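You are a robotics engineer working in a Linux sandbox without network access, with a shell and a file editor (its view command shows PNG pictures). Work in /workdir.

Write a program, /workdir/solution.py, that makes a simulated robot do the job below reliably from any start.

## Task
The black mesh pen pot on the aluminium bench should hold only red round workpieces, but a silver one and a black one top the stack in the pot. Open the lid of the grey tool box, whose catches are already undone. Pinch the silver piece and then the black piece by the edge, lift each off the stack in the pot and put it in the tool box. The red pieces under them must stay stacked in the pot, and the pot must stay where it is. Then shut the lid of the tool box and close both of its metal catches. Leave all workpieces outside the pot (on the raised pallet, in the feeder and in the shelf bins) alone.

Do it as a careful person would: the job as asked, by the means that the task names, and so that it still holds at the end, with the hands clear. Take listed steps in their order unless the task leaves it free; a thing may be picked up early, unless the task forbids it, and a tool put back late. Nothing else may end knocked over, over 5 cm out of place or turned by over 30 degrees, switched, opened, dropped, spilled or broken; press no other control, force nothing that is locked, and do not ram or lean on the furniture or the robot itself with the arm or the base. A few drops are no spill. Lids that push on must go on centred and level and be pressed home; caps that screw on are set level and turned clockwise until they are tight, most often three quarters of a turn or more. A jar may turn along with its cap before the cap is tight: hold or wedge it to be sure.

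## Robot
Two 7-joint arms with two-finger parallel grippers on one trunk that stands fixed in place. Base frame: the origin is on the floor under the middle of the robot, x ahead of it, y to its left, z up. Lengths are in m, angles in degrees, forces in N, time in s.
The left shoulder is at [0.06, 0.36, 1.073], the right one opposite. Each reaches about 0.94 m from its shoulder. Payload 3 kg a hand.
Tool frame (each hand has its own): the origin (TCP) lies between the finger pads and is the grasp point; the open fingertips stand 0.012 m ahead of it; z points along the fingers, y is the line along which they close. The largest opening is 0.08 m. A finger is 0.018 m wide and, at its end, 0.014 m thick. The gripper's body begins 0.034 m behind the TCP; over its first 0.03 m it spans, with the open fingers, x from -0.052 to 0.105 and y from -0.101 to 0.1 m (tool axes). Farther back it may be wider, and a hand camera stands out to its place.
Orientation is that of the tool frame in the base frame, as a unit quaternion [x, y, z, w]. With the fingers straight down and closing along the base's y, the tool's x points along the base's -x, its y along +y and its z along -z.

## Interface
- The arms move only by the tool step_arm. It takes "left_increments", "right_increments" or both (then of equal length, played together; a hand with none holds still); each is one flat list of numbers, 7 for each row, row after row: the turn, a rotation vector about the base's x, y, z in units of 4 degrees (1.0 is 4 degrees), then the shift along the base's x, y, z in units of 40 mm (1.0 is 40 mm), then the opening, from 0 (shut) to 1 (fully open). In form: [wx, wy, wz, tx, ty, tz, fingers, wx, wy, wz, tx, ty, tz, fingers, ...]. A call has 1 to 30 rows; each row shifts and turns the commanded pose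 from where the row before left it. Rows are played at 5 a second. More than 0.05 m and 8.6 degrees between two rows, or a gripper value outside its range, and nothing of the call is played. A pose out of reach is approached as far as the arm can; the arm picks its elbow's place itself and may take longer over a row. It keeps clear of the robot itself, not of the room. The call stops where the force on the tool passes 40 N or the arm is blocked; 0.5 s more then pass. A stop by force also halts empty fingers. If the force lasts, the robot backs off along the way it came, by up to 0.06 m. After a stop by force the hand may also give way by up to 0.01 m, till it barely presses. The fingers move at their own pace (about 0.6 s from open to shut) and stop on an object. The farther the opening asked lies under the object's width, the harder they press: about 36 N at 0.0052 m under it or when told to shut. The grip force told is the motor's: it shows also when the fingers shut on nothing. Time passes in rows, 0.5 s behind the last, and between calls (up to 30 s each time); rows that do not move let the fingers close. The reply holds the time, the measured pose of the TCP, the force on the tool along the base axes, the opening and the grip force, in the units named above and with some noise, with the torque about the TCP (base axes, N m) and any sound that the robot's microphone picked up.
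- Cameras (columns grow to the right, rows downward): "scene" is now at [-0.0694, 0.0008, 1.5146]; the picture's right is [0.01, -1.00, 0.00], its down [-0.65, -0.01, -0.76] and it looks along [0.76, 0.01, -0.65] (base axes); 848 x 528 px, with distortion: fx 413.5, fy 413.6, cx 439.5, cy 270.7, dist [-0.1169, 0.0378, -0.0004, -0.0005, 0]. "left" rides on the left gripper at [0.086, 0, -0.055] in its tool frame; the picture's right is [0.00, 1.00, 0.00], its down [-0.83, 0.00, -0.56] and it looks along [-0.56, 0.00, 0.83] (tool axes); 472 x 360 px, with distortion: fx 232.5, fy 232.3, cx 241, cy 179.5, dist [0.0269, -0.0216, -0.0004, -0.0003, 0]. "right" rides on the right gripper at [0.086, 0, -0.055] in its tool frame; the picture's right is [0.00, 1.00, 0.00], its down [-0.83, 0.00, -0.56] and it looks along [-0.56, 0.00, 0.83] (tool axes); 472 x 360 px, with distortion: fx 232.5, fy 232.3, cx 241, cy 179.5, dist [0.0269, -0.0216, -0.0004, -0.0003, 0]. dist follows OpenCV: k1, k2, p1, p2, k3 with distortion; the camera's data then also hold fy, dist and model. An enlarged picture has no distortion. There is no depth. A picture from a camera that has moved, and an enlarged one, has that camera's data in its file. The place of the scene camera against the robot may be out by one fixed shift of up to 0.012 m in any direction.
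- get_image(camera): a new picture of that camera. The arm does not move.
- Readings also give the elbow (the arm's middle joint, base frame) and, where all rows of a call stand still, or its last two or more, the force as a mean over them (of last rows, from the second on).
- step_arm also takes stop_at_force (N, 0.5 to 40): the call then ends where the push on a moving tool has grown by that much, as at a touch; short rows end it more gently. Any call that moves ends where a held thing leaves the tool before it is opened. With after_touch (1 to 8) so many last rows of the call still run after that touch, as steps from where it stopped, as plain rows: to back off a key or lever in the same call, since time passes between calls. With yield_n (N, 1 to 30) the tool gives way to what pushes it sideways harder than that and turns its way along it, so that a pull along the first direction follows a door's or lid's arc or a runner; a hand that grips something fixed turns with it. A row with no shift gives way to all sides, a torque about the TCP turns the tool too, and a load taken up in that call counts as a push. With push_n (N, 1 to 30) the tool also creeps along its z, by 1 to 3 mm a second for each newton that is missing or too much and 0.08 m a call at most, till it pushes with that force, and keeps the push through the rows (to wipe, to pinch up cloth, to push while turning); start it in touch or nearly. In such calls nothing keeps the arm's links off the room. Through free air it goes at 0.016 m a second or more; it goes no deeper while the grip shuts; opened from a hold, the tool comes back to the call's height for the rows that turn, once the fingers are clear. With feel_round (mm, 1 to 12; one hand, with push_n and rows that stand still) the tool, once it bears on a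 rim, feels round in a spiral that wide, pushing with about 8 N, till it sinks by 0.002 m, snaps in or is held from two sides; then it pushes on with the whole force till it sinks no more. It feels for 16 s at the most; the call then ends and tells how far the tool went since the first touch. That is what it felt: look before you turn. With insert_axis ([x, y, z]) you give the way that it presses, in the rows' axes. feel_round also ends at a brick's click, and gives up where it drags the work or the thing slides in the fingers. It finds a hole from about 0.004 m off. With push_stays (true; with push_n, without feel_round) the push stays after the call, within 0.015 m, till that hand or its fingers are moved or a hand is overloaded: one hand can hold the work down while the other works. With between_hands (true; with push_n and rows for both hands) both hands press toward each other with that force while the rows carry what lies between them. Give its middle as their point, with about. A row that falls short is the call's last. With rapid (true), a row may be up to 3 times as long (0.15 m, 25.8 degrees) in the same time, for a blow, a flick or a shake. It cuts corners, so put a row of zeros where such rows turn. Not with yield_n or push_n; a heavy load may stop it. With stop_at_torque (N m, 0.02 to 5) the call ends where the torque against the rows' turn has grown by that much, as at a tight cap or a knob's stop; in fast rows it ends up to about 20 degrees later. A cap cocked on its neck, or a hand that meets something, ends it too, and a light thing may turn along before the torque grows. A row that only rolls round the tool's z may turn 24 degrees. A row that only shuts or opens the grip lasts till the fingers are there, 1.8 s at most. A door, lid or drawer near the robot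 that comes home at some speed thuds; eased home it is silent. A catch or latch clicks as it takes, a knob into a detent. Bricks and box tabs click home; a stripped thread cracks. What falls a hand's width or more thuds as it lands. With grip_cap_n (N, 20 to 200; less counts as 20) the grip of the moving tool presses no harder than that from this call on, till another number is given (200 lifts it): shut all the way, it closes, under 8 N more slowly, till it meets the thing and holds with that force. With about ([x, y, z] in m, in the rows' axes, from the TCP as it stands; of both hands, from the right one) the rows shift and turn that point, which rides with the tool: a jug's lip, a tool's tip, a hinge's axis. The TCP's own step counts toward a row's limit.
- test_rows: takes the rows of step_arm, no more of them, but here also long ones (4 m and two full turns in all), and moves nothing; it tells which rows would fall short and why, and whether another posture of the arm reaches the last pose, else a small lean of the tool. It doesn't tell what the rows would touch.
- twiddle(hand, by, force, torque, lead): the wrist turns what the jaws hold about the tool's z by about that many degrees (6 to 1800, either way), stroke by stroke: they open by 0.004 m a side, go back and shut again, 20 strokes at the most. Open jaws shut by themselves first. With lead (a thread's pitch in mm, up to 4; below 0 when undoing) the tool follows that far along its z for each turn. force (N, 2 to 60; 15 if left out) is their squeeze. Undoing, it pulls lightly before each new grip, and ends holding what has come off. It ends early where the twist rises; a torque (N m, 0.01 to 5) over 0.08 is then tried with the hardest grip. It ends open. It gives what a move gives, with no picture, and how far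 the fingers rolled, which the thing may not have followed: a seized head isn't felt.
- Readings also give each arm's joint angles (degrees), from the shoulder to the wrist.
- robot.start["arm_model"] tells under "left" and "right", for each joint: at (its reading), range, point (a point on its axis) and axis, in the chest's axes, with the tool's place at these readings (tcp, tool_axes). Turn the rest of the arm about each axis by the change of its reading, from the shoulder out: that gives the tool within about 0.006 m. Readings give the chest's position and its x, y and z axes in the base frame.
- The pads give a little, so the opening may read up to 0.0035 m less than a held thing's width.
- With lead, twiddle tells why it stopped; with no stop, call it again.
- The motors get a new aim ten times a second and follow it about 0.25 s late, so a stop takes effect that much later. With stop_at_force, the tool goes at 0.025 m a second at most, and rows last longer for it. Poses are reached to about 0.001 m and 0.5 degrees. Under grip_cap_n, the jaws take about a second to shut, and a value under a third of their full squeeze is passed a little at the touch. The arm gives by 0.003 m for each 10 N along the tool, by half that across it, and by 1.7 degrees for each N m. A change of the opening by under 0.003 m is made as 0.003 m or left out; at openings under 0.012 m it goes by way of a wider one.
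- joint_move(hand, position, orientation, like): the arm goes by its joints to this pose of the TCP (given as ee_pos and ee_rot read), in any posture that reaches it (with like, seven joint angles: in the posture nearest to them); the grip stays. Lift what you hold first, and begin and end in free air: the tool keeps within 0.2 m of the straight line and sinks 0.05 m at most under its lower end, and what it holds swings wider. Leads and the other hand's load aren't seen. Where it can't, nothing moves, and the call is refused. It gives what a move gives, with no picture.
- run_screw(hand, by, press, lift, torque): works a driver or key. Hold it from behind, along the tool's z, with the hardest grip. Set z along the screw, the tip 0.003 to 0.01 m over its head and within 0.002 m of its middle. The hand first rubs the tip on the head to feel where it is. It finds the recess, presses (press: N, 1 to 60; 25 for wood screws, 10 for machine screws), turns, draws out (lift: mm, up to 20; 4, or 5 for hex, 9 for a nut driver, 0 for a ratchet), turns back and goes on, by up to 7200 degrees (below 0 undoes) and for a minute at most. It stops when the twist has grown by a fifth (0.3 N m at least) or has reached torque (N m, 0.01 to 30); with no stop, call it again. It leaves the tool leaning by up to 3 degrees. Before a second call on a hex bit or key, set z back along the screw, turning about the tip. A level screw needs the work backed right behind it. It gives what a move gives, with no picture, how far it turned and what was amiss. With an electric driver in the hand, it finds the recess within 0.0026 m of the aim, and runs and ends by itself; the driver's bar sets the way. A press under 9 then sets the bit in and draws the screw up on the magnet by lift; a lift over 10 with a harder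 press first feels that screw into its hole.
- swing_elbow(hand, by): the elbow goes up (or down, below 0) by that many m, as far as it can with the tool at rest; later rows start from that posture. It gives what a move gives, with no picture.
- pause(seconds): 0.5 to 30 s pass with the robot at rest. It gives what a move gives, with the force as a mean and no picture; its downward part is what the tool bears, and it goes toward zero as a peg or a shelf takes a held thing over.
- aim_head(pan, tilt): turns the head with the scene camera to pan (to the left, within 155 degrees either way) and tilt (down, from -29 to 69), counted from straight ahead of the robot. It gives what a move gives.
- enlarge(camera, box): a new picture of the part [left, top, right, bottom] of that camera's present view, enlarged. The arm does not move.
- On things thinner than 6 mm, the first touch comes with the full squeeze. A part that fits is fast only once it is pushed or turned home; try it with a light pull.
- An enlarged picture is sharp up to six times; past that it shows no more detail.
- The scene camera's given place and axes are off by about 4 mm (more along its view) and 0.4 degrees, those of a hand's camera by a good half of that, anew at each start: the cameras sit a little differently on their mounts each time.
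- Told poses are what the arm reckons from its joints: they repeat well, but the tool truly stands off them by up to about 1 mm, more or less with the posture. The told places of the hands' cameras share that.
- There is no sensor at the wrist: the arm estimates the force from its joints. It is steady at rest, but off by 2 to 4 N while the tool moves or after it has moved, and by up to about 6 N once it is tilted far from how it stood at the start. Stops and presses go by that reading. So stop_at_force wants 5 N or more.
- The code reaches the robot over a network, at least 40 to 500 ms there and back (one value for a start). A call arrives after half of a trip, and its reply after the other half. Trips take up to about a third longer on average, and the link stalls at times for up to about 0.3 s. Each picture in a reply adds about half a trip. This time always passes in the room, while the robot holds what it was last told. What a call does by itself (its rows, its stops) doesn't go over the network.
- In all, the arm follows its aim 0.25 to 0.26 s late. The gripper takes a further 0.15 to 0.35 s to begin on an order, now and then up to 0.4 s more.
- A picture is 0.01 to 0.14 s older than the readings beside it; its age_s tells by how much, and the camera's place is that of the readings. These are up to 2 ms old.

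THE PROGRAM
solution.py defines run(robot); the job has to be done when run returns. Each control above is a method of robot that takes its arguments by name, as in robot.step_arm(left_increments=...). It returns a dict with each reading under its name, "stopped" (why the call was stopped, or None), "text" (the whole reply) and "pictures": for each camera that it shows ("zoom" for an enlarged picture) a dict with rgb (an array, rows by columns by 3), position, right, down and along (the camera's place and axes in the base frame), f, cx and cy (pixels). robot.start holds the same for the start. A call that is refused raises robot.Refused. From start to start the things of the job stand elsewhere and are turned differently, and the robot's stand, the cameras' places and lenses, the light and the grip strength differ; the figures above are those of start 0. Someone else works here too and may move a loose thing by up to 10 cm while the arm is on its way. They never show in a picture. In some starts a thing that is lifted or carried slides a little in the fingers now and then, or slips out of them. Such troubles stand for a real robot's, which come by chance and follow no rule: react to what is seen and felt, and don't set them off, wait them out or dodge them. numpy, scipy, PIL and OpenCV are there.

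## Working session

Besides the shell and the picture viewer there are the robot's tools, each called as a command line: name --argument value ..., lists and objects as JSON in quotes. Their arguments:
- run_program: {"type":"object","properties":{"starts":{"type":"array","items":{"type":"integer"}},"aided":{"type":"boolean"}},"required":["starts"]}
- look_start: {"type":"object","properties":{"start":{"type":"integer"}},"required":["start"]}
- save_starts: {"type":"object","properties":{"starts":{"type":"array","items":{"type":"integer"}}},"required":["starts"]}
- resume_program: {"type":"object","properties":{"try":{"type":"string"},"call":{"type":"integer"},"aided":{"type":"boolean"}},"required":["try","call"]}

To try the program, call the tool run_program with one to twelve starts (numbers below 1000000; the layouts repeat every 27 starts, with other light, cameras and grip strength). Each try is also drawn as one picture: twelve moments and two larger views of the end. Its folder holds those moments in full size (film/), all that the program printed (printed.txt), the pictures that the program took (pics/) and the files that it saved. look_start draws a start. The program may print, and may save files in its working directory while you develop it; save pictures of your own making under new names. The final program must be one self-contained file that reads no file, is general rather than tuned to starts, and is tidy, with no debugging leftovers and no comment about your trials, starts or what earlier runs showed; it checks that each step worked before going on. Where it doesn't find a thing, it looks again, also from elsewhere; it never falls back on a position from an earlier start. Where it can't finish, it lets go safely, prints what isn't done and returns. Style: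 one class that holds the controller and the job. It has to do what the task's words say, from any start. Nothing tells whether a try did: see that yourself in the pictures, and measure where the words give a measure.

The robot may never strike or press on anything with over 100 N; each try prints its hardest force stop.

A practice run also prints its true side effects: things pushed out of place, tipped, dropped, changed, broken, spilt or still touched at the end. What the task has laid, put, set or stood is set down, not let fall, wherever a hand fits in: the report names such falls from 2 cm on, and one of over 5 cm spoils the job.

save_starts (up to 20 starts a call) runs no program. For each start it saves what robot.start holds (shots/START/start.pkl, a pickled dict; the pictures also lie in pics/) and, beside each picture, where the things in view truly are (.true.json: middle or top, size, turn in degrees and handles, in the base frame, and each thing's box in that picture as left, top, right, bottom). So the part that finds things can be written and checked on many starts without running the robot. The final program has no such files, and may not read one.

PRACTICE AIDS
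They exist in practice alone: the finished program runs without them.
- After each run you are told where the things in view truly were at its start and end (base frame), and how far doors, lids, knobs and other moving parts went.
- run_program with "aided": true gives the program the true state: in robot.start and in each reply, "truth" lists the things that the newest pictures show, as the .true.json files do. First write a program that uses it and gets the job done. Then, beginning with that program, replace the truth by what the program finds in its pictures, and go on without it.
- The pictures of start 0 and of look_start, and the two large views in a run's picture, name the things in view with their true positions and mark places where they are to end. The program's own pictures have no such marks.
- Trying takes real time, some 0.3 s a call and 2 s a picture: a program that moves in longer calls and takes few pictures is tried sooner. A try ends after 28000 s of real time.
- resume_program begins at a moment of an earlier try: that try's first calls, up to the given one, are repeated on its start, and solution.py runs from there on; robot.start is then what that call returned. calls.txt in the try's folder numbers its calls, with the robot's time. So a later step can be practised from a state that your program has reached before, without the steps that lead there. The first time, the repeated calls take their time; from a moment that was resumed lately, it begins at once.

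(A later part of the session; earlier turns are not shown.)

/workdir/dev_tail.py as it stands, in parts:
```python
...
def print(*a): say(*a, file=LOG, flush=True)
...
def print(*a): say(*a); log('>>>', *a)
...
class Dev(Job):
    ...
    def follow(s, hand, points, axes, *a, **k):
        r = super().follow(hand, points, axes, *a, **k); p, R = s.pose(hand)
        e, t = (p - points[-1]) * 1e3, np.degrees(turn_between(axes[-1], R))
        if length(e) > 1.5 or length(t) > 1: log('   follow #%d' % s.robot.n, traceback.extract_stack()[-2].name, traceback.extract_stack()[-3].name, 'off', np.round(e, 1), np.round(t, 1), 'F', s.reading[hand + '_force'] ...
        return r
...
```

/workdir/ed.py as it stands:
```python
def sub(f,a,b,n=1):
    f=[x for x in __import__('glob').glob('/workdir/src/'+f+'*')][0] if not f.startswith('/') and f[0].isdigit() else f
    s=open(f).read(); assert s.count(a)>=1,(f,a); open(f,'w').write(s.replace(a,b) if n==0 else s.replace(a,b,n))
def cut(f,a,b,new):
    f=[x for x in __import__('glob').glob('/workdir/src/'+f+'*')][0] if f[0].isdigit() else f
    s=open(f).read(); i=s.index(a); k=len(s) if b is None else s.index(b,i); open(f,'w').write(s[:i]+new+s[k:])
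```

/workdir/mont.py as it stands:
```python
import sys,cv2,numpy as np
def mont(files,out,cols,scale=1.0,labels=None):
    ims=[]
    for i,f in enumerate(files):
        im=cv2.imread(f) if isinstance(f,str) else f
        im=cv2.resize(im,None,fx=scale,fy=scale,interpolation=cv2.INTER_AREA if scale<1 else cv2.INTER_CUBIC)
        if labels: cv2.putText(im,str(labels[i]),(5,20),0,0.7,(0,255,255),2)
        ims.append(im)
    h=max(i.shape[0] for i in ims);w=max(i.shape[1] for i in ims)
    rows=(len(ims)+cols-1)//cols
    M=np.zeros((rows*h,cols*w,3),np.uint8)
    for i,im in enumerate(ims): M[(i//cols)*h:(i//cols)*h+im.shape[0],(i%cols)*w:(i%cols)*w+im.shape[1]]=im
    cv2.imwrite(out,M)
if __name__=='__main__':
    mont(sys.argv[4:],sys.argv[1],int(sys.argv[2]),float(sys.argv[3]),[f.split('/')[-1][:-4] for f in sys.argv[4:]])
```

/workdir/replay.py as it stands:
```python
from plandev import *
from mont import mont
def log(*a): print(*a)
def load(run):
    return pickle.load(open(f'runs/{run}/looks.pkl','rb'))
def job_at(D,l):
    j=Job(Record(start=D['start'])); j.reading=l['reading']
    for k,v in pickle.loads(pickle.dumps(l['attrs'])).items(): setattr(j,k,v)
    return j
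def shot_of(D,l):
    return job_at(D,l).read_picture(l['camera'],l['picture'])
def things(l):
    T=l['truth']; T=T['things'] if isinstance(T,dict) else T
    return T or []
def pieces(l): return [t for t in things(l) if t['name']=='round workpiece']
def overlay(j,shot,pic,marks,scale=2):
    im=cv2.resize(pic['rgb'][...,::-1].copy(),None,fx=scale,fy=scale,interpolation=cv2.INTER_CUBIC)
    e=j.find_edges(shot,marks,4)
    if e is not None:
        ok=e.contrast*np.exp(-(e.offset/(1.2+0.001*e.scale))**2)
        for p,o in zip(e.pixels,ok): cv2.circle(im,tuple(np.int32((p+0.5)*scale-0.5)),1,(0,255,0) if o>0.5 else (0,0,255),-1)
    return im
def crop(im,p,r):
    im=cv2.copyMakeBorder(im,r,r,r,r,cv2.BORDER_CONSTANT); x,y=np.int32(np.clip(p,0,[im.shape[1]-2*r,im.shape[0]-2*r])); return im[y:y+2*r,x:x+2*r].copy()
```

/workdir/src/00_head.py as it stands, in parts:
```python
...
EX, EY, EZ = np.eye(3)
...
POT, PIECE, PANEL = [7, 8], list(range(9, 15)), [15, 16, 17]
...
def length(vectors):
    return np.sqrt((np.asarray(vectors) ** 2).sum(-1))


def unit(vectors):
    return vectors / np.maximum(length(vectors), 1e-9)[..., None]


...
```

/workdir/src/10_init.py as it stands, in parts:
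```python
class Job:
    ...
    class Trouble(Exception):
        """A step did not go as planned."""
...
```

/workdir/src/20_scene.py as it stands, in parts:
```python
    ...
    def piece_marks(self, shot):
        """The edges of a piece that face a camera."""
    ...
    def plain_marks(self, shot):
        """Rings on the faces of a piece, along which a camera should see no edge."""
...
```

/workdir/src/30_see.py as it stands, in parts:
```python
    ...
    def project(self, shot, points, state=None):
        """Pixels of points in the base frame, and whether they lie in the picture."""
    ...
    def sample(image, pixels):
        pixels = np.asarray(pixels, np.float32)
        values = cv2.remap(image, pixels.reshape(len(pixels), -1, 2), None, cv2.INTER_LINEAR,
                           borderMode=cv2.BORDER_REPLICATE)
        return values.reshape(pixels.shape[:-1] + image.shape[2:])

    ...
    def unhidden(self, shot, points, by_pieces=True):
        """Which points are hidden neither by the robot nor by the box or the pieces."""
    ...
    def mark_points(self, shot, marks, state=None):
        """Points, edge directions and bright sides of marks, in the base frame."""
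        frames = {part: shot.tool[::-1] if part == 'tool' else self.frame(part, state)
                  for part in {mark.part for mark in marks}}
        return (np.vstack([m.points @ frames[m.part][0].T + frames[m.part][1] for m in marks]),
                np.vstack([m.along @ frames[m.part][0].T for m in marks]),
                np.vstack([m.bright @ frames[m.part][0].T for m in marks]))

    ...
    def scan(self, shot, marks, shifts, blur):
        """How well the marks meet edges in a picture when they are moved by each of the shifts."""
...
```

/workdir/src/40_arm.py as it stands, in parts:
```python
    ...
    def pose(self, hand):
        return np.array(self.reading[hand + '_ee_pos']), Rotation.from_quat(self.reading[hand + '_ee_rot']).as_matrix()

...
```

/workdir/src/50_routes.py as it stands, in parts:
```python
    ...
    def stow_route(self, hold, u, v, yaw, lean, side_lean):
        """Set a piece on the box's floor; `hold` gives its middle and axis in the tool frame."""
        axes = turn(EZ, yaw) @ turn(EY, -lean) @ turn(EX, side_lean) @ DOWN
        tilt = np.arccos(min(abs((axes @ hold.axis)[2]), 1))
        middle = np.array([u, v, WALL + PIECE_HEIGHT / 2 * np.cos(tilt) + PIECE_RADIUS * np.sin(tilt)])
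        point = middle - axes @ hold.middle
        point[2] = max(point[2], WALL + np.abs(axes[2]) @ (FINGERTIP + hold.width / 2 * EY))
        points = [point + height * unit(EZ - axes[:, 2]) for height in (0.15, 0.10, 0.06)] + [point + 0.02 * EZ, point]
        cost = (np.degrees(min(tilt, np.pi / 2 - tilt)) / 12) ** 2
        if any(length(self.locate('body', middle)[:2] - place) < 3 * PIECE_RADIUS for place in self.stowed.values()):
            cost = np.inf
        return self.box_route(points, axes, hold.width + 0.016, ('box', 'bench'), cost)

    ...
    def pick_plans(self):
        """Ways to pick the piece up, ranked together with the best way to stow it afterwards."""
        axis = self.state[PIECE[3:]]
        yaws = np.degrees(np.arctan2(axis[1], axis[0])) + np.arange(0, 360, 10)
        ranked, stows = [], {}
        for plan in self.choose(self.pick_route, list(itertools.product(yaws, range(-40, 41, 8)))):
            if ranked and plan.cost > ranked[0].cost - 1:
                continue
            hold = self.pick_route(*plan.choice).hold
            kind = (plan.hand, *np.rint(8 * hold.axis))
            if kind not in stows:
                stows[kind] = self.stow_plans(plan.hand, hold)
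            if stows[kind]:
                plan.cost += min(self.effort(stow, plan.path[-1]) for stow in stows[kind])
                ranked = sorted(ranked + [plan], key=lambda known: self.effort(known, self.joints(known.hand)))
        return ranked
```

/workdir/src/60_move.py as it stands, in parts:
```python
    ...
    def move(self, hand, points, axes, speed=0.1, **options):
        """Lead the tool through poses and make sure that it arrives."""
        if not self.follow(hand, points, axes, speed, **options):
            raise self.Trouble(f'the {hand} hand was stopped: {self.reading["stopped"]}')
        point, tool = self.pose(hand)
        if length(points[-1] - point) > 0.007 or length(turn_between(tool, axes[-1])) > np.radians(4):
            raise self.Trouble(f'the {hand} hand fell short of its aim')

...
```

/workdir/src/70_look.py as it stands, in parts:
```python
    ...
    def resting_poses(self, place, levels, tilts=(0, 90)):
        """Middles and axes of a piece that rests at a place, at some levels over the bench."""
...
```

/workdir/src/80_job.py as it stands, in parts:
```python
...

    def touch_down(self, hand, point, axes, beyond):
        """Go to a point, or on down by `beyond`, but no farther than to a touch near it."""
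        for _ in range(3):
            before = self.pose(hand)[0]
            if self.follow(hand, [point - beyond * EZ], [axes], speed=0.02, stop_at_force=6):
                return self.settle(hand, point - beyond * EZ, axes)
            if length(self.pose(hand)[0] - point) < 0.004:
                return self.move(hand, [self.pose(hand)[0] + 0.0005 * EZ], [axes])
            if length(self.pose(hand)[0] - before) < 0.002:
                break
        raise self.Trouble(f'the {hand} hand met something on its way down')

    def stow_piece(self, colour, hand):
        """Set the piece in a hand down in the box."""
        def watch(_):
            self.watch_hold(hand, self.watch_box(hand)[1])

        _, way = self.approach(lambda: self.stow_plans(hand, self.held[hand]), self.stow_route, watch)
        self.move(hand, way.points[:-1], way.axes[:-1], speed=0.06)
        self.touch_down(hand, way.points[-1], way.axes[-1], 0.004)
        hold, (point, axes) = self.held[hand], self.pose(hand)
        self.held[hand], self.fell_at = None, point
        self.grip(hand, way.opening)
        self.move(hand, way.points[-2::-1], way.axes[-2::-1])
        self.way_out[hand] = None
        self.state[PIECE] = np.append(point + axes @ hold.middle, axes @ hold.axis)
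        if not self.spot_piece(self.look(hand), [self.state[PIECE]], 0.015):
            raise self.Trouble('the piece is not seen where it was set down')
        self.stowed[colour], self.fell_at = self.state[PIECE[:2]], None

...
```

run_program --starts '[106,108]' --aided true

```text
start 106: the program ran to its end; ended at 216 s after 128 calls; force stops 0; side effects: none; picture: runs/020_start106/film.png
truly, at the start (base frame, m): tool box lid middle [0.634, -0.073, 0.946], turned to -0.0 degrees (shut 0.0, open 105.0); round workpiece middle [0.58, 0.26, 0.897], turned -90.0 degrees; tool box middle [0.633, -0.074, 0.841], turned 41.0 degrees; round workpiece middle [0.58, 0.26, 0.874], turned -90.0 degrees; tool box left catch middle [0.463, -0.075, 0.861], turned to 100.0 degrees (shut 0.0, open 100.0); tool box right catch middle [0.611, -0.243, 0.861], turned to 100.0 degrees (shut 0.0, open 100.0); round workpiece middle [0.58, 0.26, 0.852], turned -90.0 degrees
truly, at the end (base frame, m): tool box lid middle [0.636, -0.069, 0.946], turned to -0.0 degrees (shut 0.0, open 105.0); tool box middle [0.635, -0.07, 0.841], turned 41.0 degrees; tool box left catch middle [0.48, -0.057, 0.901], turned to 0.0 degrees (shut 0.0, open 100.0); tool box right catch middle [0.628, -0.225, 0.901], turned to 0.0 degrees (shut 0.0, open 100.0); round workpiece middle [0.581, 0.259, 0.852], turned -90.0 degrees
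truly, parts that move: tool box lid turns from 0 (shut) to 105 (open) degrees: -0 at the start, -0 to 105 on the way, -0 at the end; tool box left catch turns from 0 (shut) to 100 (open) degrees: 100 at the start, -0 to 100 on the way, 0 at the end; tool box right catch turns from 0 (shut) to 100 (open) degrees: 100 at the start, -0 to 100 on the way, 0 at the end; emergency stop button slides from 0 (shut) to 6 (open) mm: 0 at the start, 0 to 0 on the way, 0 at the end; TEST key slides from 0 (shut) to 2 (open) mm: -0 at the start, -0 to -0 on the way, -0 at the end; main switch turns from 0 (shut) to 90 (open) degrees: 0 at the start, 0 to 0 on the way, 0 at the end; top bench drawer unit drawer slides from 0 (shut) to 455 (open) mm: 0 at the start, 0 to 0 on the way, 0 at the end; FEED key slides from 0 (shut) to 2 (open) mm: -0 at the start, -0 to -0 on the way, -0 at the end
The job is done.

start 108: the program ran to its end; ended at 200 s after 126 calls; force stops 0; side effects: none; picture: runs/020_start108/film.png
truly, at the start (base frame, m): tool box lid middle [0.564, -0.193, 0.946], turned to -0.0 degrees (shut 0.0, open 105.0); round workpiece middle [0.58, 0.16, 0.897], turned -90.0 degrees; tool box middle [0.563, -0.195, 0.841], turned 62.0 degrees; round workpiece middle [0.58, 0.16, 0.874], turned -90.0 degrees; tool box left catch middle [0.404, -0.254, 0.861], turned to 100.0 degrees (shut 0.0, open 100.0); tool box right catch middle [0.6, -0.361, 0.861], turned to 100.0 degrees (shut 0.0, open 100.0); round workpiece middle [0.58, 0.16, 0.852], turned -90.0 degrees
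truly, at the end (base frame, m): tool box lid middle [0.568, -0.187, 0.946], turned to -0.0 degrees (shut 0.0, open 105.0); round workpiece middle [0.485, -0.183, 0.795], turned -89.0 degrees; tool box middle [0.567, -0.189, 0.841], turned 61.0 degrees; round workpiece middle [0.578, -0.233, 0.795], turned -138.0 degrees; tool box left catch middle [0.417, -0.23, 0.901], turned to 0.0 degrees (shut 0.0, open 100.0); tool box right catch middle [0.614, -0.337, 0.901], turned to 0.0 degrees (shut 0.0, open 100.0); round workpiece middle [0.576, 0.159, 0.852], turned -89.0 degrees
truly, parts that move: tool box lid turns from 0 (shut) to 105 (open) degrees: -0 at the start, -0 to 105 on the way, -0 at the end; tool box left catch turns from 0 (shut) to 100 (open) degrees: 100 at the start, -0 to 100 on the way, 0 at the end; tool box right catch turns from 0 (shut) to 100 (open) degrees: 100 at the start, -0 to 100 on the way, 0 at the end; emergency stop button slides from 0 (shut) to 6 (open) mm: 0 at the start, 0 to 0 on the way, 0 at the end; main switch turns from 0 (shut) to 90 (open) degrees: 0 at the start, 0 to 0 on the way, 0 at the end; clip handle turns from -1 (shut) to 23 (open) degrees: -1.1 at the start, -1.1 to -1.1 on the way, -1.1 at the end; top bench drawer unit drawer slides from 0 (shut) to 455 (open) mm: 0 at the start, 0 to 0 on the way, 0 at the end; FEED key slides from 0 (shut) to 2 (open) mm: -0 at the start, -0 to -0 on the way, -0 at the end
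The job is done.
```

```bash
cd /workdir; for s in 106 108; do grep 'follow\|HOLD\|stopped\|grip' runs/020_start$s/log.txt | cut -c1-150; done
```

```text
  grip #19 0.07 26.8 at [0.5458, -0.1483, 0.9129]
   follow #20 swing_lid attempt off [1.2 1.  0.2] [-0.   0.2 -0.1] F [1.6, 5.0, -4.2] z 1.1160
  grip #42 0.0392 27.2 at [0.5803, 0.2582, 0.9017]
  HOLD [ 0.6 -0.8  5.5] slid 0.6
  HOLD [ 1.  -0.6  5.5] slid 0.0
   #52 step_arm t=92.7 stopped in row 6 (left hand): the force on the tool changed by as much as was asked; the commanded pose now lies on the row's l
   follow #52 touch_down stow_piece off [-0.6 -0.7  4.5] [-0.1 -0.3 -0.2] F [1.2, 1.5, -0.8] z 0.8001
   #67 step_arm t=114.0 stopped in row 8 (left hand): the force on the tool changed by as much as was asked; the commanded pose now lies on the row's 
   follow #67 touch_down take_piece off [ 0.2 -0.6  3.1] [ 0.  0. -0.] F [0.8, 0.4, 0.8] z 0.8913
  grip #69 0.0389 26.7 at [0.5809, 0.2567, 0.8913]
  HOLD [ 4.2 -0.6 17.1] slid 0.3
  HOLD [ 3.  -0.8 18. ] slid 0.9
   #81 step_arm t=138.3 stopped in row 7 (left hand): the force on the tool changed by as much as was asked; the commanded pose now lies on the row's 
   follow #81 touch_down stow_piece off [0.4 0.3 4.4] [-0.1  0.1  0.3] F [1.1, 0.7, 1.6] z 0.8139
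  grip #93 0.07 26.8 at [0.7513, 0.0312, 1.1119]
   follow #97 move swing_lid off [-0.2 -0.5  1.5] [-0.   0.1  0.1] F [2.1, 0.6, -1.6] z 0.9432
  grip #103 0.0 16.8 at [0.3972, -0.1362, 0.8988]
  grip #119 0.0 20.3 at [0.5495, -0.2919, 0.9121]
  grip #17 0.0701 20.5 at [0.5102, -0.2919, 0.911]
   follow #18 swing_lid attempt off [ 0.2 -0.4 -1.7] [-0.3  0.1 -0.1] F [1.0, 0.1, -3.1] z 1.1166
   follow #19 move swing_lid off [-0.1 -1.1 -1.6] [ 0.1 -0.2 -0.1] F [2.1, -2.1, -6.5] z 1.1142
   follow #21 move swing_lid off [-0.  -0.1  2.9] [ 0.  -0.1 -0.1] F [1.5, 0.8, -0.3] z 1.1535
  grip #43 0.0394 21.1 at [0.5802, 0.1589, 0.9014]
  HOLD [1.4 0.4 4.7] slid -0.2
  HOLD [1.6 0.5 5.6] slid 0.9
   #53 step_arm t=84.5 stopped in row 6 (left hand): the force on the tool changed by as much as was asked; the commanded pose now lies on the row's l
   follow #53 touch_down stow_piece off [-0.2  0.7  3.3] [-0.1 -0.1  0.2] F [-0.9, -0.3, 0.8] z 0.7999
   follow #69 touch_down take_piece off [0.3 0.1 2.2] [-0.  -0.2 -0.1] F [0.2, -0.2, 3.2] z 0.8914
   follow #70 move settle off [ 0.2 -0.   1.8] [ 0.1 -0.3 -0.1] F [-0.1, 1.2, 9.2] z 0.8910
   follow #71 move settle off [ 0.4 -0.   1.7] [0.1 0.1 0. ] F [-1.1, 0.9, 11.3] z 0.8909
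  grip #72 0.0389 20.9 at [0.581, 0.1587, 0.891]
   follow #73 move take_piece off [-1.5  0.3 -5.1] [-0.5  0.2 -0. ] F [0.3, 0.1, -2.0] z 0.9594
  HOLD [ 1.7 -0.2 17.7] slid 1.1
  HOLD [ 1.7  0.2 17.6] slid -0.1
   #82 step_arm t=127.3 stopped in row 6 (left hand): the force on the tool changed by as much as was asked; the commanded pose now lies on the row's 
   follow #82 touch_down stow_piece off [-0.2 -0.1  4.1] [ 0.3 -0.1  0.3] F [0.4, 1.2, -2.3] z 0.8122
  grip #99 0.0698 21.3 at [0.6413, -0.0526, 1.114]
   follow #103 move swing_lid off [-1.3 -0.9 -1.3] [ 0.1 -0.2  0.1] F [0.1, 0.6, -0.1] z 0.9318
  grip #109 0.0 16.7 at [0.3899, -0.3416, 0.8979]
   follow #121 close_catch attempt off [-0.5 -1.4 -1. ] [ 0.2  0.2 -0.2] F [-1.9, -2.6, -2.0] z 0.9133
```

```bash
cd /workdir; export OMP_NUM_THREADS=1; grep -h -m1 'stopped in row' runs/020_start106/log.txt | head -1; grep -n 'slid 18\|slid 5' runs/019_*/log.txt; cat > t3.py <<'E'
from replay import *
ims=[]
for run,n in (('019_start108',48),('019_start105',79),('019_start104',36),('019_start110',54),('019_start110',60),('020_start108',74)):
  D=load(run); L=D['looks']
  for l in L:
    if l['n']==n and l['camera']!='scene': 
        ims.append(cv2.resize(l['picture']['rgb'][...,::-1],None,fx=1.2,fy=1.2)); print(run,l['reading'][l['camera']+'_width'])
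mont(ims,'v/a.png',3)
E
python3 t3.py
```

```text
   #52 step_arm t=92.7 stopped in row 6 (left hand): the force on the tool changed by as much as was asked; the commanded pose now lies on the row's line
runs/019_start103/log.txt:17:  HOLD [ 3.2 -0.5 23.8] slid 18.9
runs/019_start105/log.txt:36:  HOLD [-0.3 -1.4 21.9] slid 5.6
runs/019_start107/log.txt:36:  HOLD [-1.   0.4 22.5] slid 5.0
runs/019_start108/log.txt:16:  HOLD [ 2.5  0.1 23.4] slid 18.4
019_start108 0.0384
019_start105 0.0385
019_start104 0.0798
019_start110 0.0389
019_start110 0.0559
020_start108 0.0389
```

View /workdir/v/a.png

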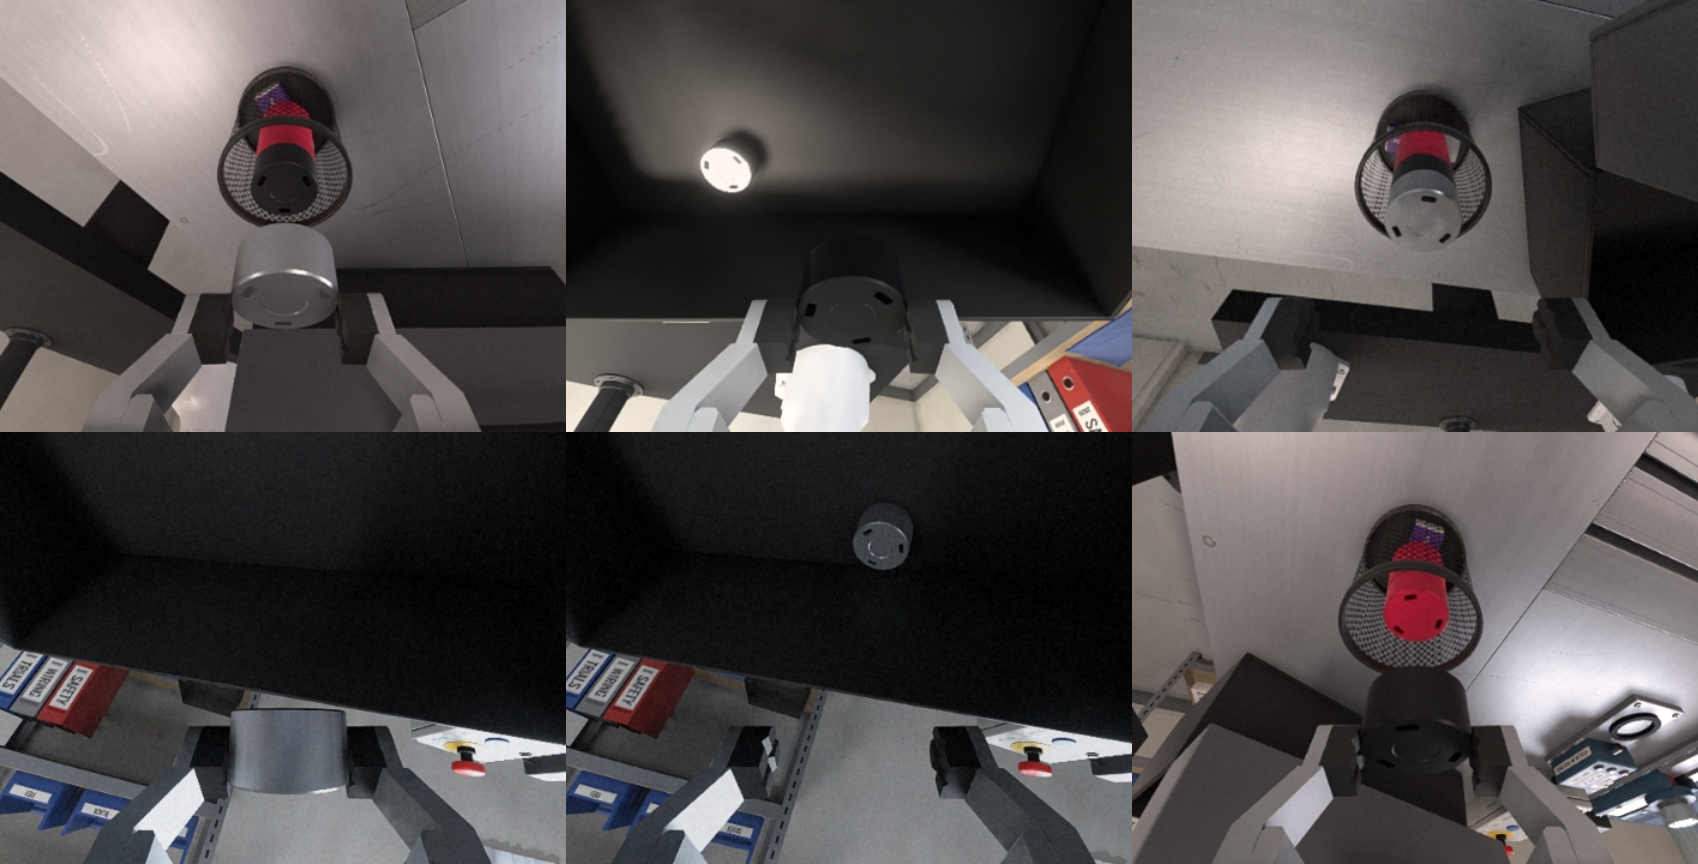

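```bash
cd /workdir; grep -h HOLD runs/*/log.txt | wc -l; grep -H 'HOLD' runs/*/log.txt | awk '$NF>2.4 || $NF<-2' | cut -c1-100; grep -H -B3 'left the tool' runs/*/log.txt | cut -c1-140 | head -40
```

```text
76
runs/019_start103/log.txt:  HOLD [ 3.2 -0.5 23.8] slid 18.9
runs/019_start105/log.txt:  HOLD [-0.3 -1.4 21.9] slid 5.6
runs/019_start107/log.txt:  HOLD [-1.   0.4 22.5] slid 5.0
runs/019_start108/log.txt:  HOLD [ 2.5  0.1 23.4] slid 18.4
runs/010_start2/log.txt-  grip #28 0.056 -> 0.056 0.1 at [0.5351, 0.258, 0.9622] F [0.2, -2.4, 1.0]
runs/010_start2/log.txt-pot #30 t=56 share 0.53 stack err [-0.1  1.3] lean [-0.1  0.3] topz 0.897 bench -0.1
runs/010_start2/log.txt-  grip #32 0 -> 0.0392 21.8 at [0.5303, 0.2135, 0.9091] F [-0.1, -2.4, 1.4]
runs/010_start2/log.txt:   #33 step_arm t=62.9 heard: thud / stopped in row 9 (left hand): the held thing left the tool; the commanded pose 
--
runs/010_start2/log.txt-    ~~~~~~~~~^^^^^^^^^^^^^^^^^^^^^^^^^^^^^^^^^^^^^^^^^^^^^^^^
runs/010_start2/log.txt-  File "solution.py", line 834, in move
runs/010_start2/log.txt-    raise self.Trouble(f'the {hand} hand was stopped: {self.reading["stopped"]}')
runs/010_start2/log.txt:<run_path>.Job.Trouble: the left hand was stopped: stopped in row 9 (left hand): the held thing left the tool; the c
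--
runs/012_start12/log.txt-  grip #31 0 -> 0.039 43.0 at [0.48, 0.2105, 0.9066] F [0.9, 0.1, -0.3]
runs/012_start12/log.txt-pot #33 t=64 share 0.81 stack err [-0.8 -0.1] lean [0.1 0.5] topz 0.874 HELD off [ 0.2 -0.1 10.6] tilt 1 bench -0.0
runs/012_start12/log.txt-PLAN stow_route right cost 2.3 [0.04, -0.03, 0, 8, 0] [12, 51, 207, 46]
runs/012_start12/log.txt:   #35 joint_move t=68.0 heard: thud / stopped (right hand): the held thing left the tool; the commanded pose is no
--
runs/012_start12/log.txt-    ~~~~~~~~~~~~~~^^^^^^^^^^^^
runs/012_start12/log.txt-  File "solution.py", line 875, in travel
runs/012_start12/log.txt-    raise self.Trouble(f'the {hand} arm was stopped: {self.reading["stopped"]}')
runs/012_start12/log.txt:<run_path>.Job.Trouble: the right arm was stopped: stopped (right hand): the held thing left the tool; the commande
--
runs/016_start12/log.txt-piece #41 t=77 ok [0.8, 0.8, 0.36] at [0.477 0.21  0.97 ] tilt 1 err [-1.6  0.7 -0.3] true tilt 0
runs/016_start12/log.txt-  HOLD [-0.9  0.8  5.4] slid 1.4
runs/016_start12/log.txt-PLAN stow_route right cost 1.8 [0.04, -0.03, 0.0, 8.0, 0.0] [11, 52, 206, 45]
runs/016_start12/log.txt:   #42 joint_move t=79.6 heard: thud / stopped (right hand): the held thing left the tool; the commanded pose is no
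--
runs/017_start5/log.txt-piece #38 t=62 ok [0.74] at [0.528 0.211 0.896] tilt 1 err [-1.7  0.7 -0.9] true tilt 0
runs/017_start5/log.txt-  colour silver
runs/017_start5/log.txt-  grip #42 0.0393 41.2 at [0.5279, 0.2108, 0.9003]
runs/017_start5/log.txt:   #43 step_arm t=70.6 stopped in row 8 (left hand): the held thing left the tool; the commanded pose is now the mea
--
runs/017_start5/log.txt-piece #98 t=180 ok [0.62] at [0.53  0.204 0.901] tilt 16 err [ 4.2 -2.4  4.5] true tilt 0
runs/017_start5/log.txt-  colour black
runs/017_start5/log.txt-  grip #102 0.0393 40.6 at [0.5299, 0.2029, 0.9064]
runs/017_start5/log.txt:   #103 step_arm t=188.7 stopped in row 9 (right hand): the held thing left the tool; the commanded pose is now the 
--
runs/018_start5/log.txt-pot #37 t=63 ok [0.64, 0.64, 0.63] at [0.529 0.207 0.896] err [-1.4 -3.1 -1.1] true tilt 0
runs/018_start5/log.txt-piece #37 t=63 ok [0.69] at [0.529 0.21  0.896] tilt 1 err [-1.3  0.4 -1. ] true tilt 0
runs/018_start5/log.txt-  grip #40 0.0393 41.3 at [0.5292, 0.2103, 0.9005]
runs/018_start5/log.txt:   #41 step_arm t=70.9 stopped in row 6 (left hand): the held thing left the tool; the commanded pose is now the mea
```

```bash
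cd /workdir; export OMP_NUM_THREADS=1; python3 - <<'E'
from ed import *
# --- motion: touch_down
cut('80',"    def touch_down(","    def stow_piece(",'''    def touch_down(self, hand, point, axes, beyond, early=0.004):
        """Go to a point, or on down by `beyond`, but no farther than to a touch, which may come `early`."""
        for _ in range(4):
            before = self.pose(hand)[0]
            if self.follow(hand, [point - beyond * EZ], [axes], speed=0.02, stop_at_force=6):
                return
            here = self.pose(hand)[0]
            if min(length(here - point) / 0.004, length(here - before) / 0.002) < 1:
                break
        if length(here - point) > early:
            raise self.Trouble(f'the {hand} hand met something on its way down')
        self.move(hand, [here + 0.0005 * EZ], [axes])

''')
sub('50',"[point + 0.02 * EZ, point]","[point + 0.025 * EZ, point]")
sub('50',"range(-40, 41, 8)))):","range(-56, 57, 8)))):")
E
cat > t4.py <<'E'
from replay import *
import os
S=[]
for run in sorted(os.listdir('runs')):
    if not os.path.exists(f'runs/{run}/looks.pkl') or run<'016': continue
    D=load(run)
    if 'truth' not in D['start']: continue
    seen=[]
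    for l in D['looks']:
        if l['camera']=='scene' or l['tag'][-1] not in('look_at','stow_piece'): continue
        l['attrs'].pop('fallen',0)
        j=job_at(D,l); sh=shot_of(D,l)
        for t in pieces(l):
            c=np.array(t['centre'])
            if c[2]>0.82: continue
            p,ins=j.project(sh,c[None])
            if not ins[0] or not j.unhidden(sh,c[None]+0.012*EZ,True)[0] or np.abs(p[0]-sh.centre).max()>130: continue
            key=np.r_[c,sh.eye]
            if any(length(key-k)<0.02 for k in seen): continue
            seen.append(key); S.append((run,{'start':D['start']},l,t))
print(len(S)); pickle.dump(S,open('v/bench_set.pkl','wb'))
ims=[]
for run,D,l,t in S:
    j=job_at(D,l); sh=shot_of(D,l); p=j.project(sh,np.array(t['centre']))[0]
    ims.append(crop(l['picture']['rgb'][...,::-1],p,60))
mont(ims,'v/a.png',12,1.0,range(len(ims)))
E
python3 t4.py
```

```text
40
```

View /workdir/v/a.png

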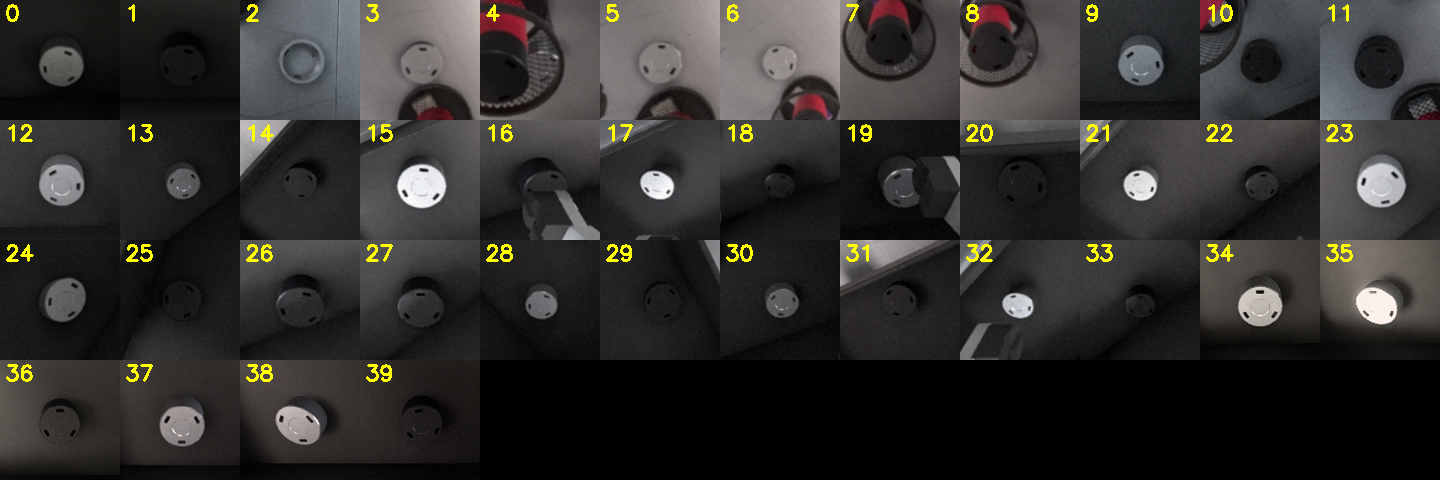

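```bash
cd /workdir; export OMP_NUM_THREADS=1; cat > t5.py <<'E'
from replay import *
S=pickle.load(open('v/bench_set.pkl','rb'))
def scan2(self, shot, marks, shifts, blur, eps):
    points, along, bright = self.mark_points(shot, marks)
    points = points + shifts[:, None]
    pixels, inside = self.project(shot, points)
    tangent = unit(self.project(shot, points + 0.001 * along)[0] - pixels); normal=tangent @ [[0, 1], [-1, 0]]
    shade = cv2.GaussianBlur(shot.shade, (0, 0), blur)
    slopes = np.dstack([cv2.Sobel(shade, -1, *order, scale=blur / 4) for order in ((1, 0), (0, 1))])
    g=self.sample(slopes, pixels)
    a=(g*normal).sum(-1); b=(g*tangent).sum(-1)
    return (((a*a-b*b)/(a*a+b*b+eps**2))*inside).mean(1)
rng=np.random.default_rng(0)
for i,(run,D,l,t) in enumerate(S):
    if i in (4,7,8): continue
    j=job_at(D,l); sh=shot_of(D,l); c=np.array(t['centre']); place=c[:2]+rng.uniform(-0.06,0.06,2)
    G=j.resting_poses(place,[0.002],(0,90)); reach=0.08
    pixel = length(sh.eye - G[0][:3]) / sh.focal[0]
    ticks = np.linspace(-reach, reach, 2 * int(reach / max(2.5 * pixel, 0.002)) + 1)
    shifts = np.array(list(itertools.product(ticks, ticks, [0])))
    near=length(place+shifts[:,:2]-c[:2])<0.005; far=np.all([length(place+shifts[:,:2]-np.array(q['centre'][:2]))>0.03 for q in pieces(l) if q['centre'][2]<0.82],axis=0)
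    out=[]
    R=[]
    for j.state[PIECE] in G[:13:2]:
        m=j.piece_marks(sh); r=j.scan(sh,j.plain_marks(sh),shifts,1.0)
        R.append([j.scan(sh,m,shifts,1.5)-r]+[scan2(j,sh,m,shifts,b,e)-w*r for b,e,w in ((1.5,0.02,0),(1.5,0.02,0.5),(1.5,0.05,0.5),(1.0,0.02,0.5))])
    R=np.array(R)
    print(i,' | '.join('%.2f %.2f%s'%(R[0,k][near].max(),R[:,k][:,far].max(),'*' if R[0,k][near].max()<R[:,k][:,far].max()+0.03 else ' ') for k in range(5)),flush=True)
E
time python3 t5.py
```

```text
0 0.63 0.19  | 0.96 0.28  | 0.85 0.26  | 0.81 0.17  | 0.85 0.23 
1 0.33 0.11  | 0.68 0.29  | 0.61 0.26  | 0.53 0.13  | 0.61 0.22 
2 0.22 0.25* | 0.70 0.50  | 0.57 0.33  | 0.47 0.28  | 0.59 0.31 
3 0.27 0.42* | 0.64 0.60  | 0.57 0.55* | 0.46 0.49* | 0.62 0.53 
5 0.19 0.45* | 0.64 0.67* | 0.57 0.48  | 0.47 0.45* | 0.64 0.45 
6 0.26 0.26* | 0.64 0.45  | 0.60 0.36  | 0.47 0.23  | 0.57 0.30 
9 0.61 0.20  | 0.96 0.31  | 0.84 0.28  | 0.82 0.15  | 0.84 0.24 
10 0.60 0.29  | 0.94 0.42  | 0.85 0.33  | 0.81 0.23  | 0.84 0.26 
11 0.60 0.31  | 0.86 0.56  | 0.77 0.45  | 0.74 0.33  | 0.80 0.39 
12 0.65 0.20  | 0.97 0.24  | 0.86 0.22  | 0.83 0.15  | 0.85 0.21 
13 0.57 0.20  | 0.94 0.30  | 0.80 0.26  | 0.78 0.19  | 0.80 0.25 
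14 0.35 0.31  | 0.48 0.56* | 0.40 0.38* | 0.34 0.29  | 0.44 0.33 
15 0.65 0.28  | 0.85 0.44  | 0.75 0.41  | 0.74 0.29  | 0.77 0.32 
16 0.26 0.43* | 0.62 0.49  | 0.50 0.42  | 0.40 0.39* | 0.46 0.40 
17 0.59 0.42  | 0.65 0.63* | 0.58 0.51  | 0.57 0.44  | 0.57 0.47 
18 0.46 0.23  | 0.72 0.37  | 0.62 0.30  | 0.58 0.23  | 0.63 0.27 
19 0.48 0.43  | 0.65 0.43  | 0.57 0.37  | 0.56 0.34  | 0.63 0.34 
20 0.23 0.24* | 0.71 0.50  | 0.63 0.44  | 0.49 0.29  | 0.58 0.36 
21 0.61 0.20  | 0.86 0.44  | 0.73 0.39  | 0.72 0.25  | 0.71 0.34 
22 0.47 0.20  | 0.75 0.46  | 0.66 0.38  | 0.62 0.24  | 0.64 0.32 
23 0.68 0.21  | 0.97 0.37  | 0.87 0.34  | 0.85 0.15  | 0.87 0.27 
24 0.69 0.18  | 0.98 0.29  | 0.87 0.27  | 0.85 0.13  | 0.87 0.20 
25 0.26 0.36* | 0.71 0.45  | 0.64 0.37  | 0.54 0.29  | 0.64 0.34 
26 0.45 0.16  | 0.73 0.35  | 0.66 0.33  | 0.61 0.22  | 0.71 0.30 
27 0.49 0.19  | 0.72 0.38  | 0.65 0.33  | 0.59 0.21  | 0.63 0.29 
28 0.65 0.22  | 0.96 0.37  | 0.86 0.31  | 0.83 0.19  | 0.85 0.27 
29 0.20 0.21* | 0.57 0.40  | 0.50 0.32  | 0.40 0.20  | 0.54 0.28 
30 0.56 0.20  | 0.94 0.31  | 0.82 0.27  | 0.79 0.17  | 0.77 0.25 
31 0.32 0.29  | 0.59 0.49  | 0.50 0.36  | 0.42 0.33  | 0.53 0.34 
32 0.54 0.30  | 0.67 0.53  | 0.59 0.34  | 0.53 0.27  | 0.56 0.35 
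33 0.45 0.20  | 0.73 0.39  | 0.64 0.35  | 0.60 0.21  | 0.62 0.30 
34 0.64 0.23  | 0.87 0.48  | 0.75 0.34  | 0.74 0.30  | 0.75 0.33 
35 0.59 0.25  | 0.75 0.32  | 0.65 0.29  | 0.64 0.16  | 0.67 0.23 
36 0.34 0.24  | 0.56 0.42  | 0.46 0.36  | 0.43 0.18  | 0.47 0.28 
37 0.63 0.30  | 0.88 0.29  | 0.80 0.26  | 0.75 0.23  | 0.79 0.26 
38 0.65 0.27  | 0.85 0.32  | 0.75 0.27  | 0.73 0.18  | 0.75 0.22 
39 0.33 0.27  | 0.61 0.32  | 0.52 0.27  | 0.47 0.17  | 0.57 0.20 
real	2m51.652s
user	2m37.596s
sys	0m13.007s
```

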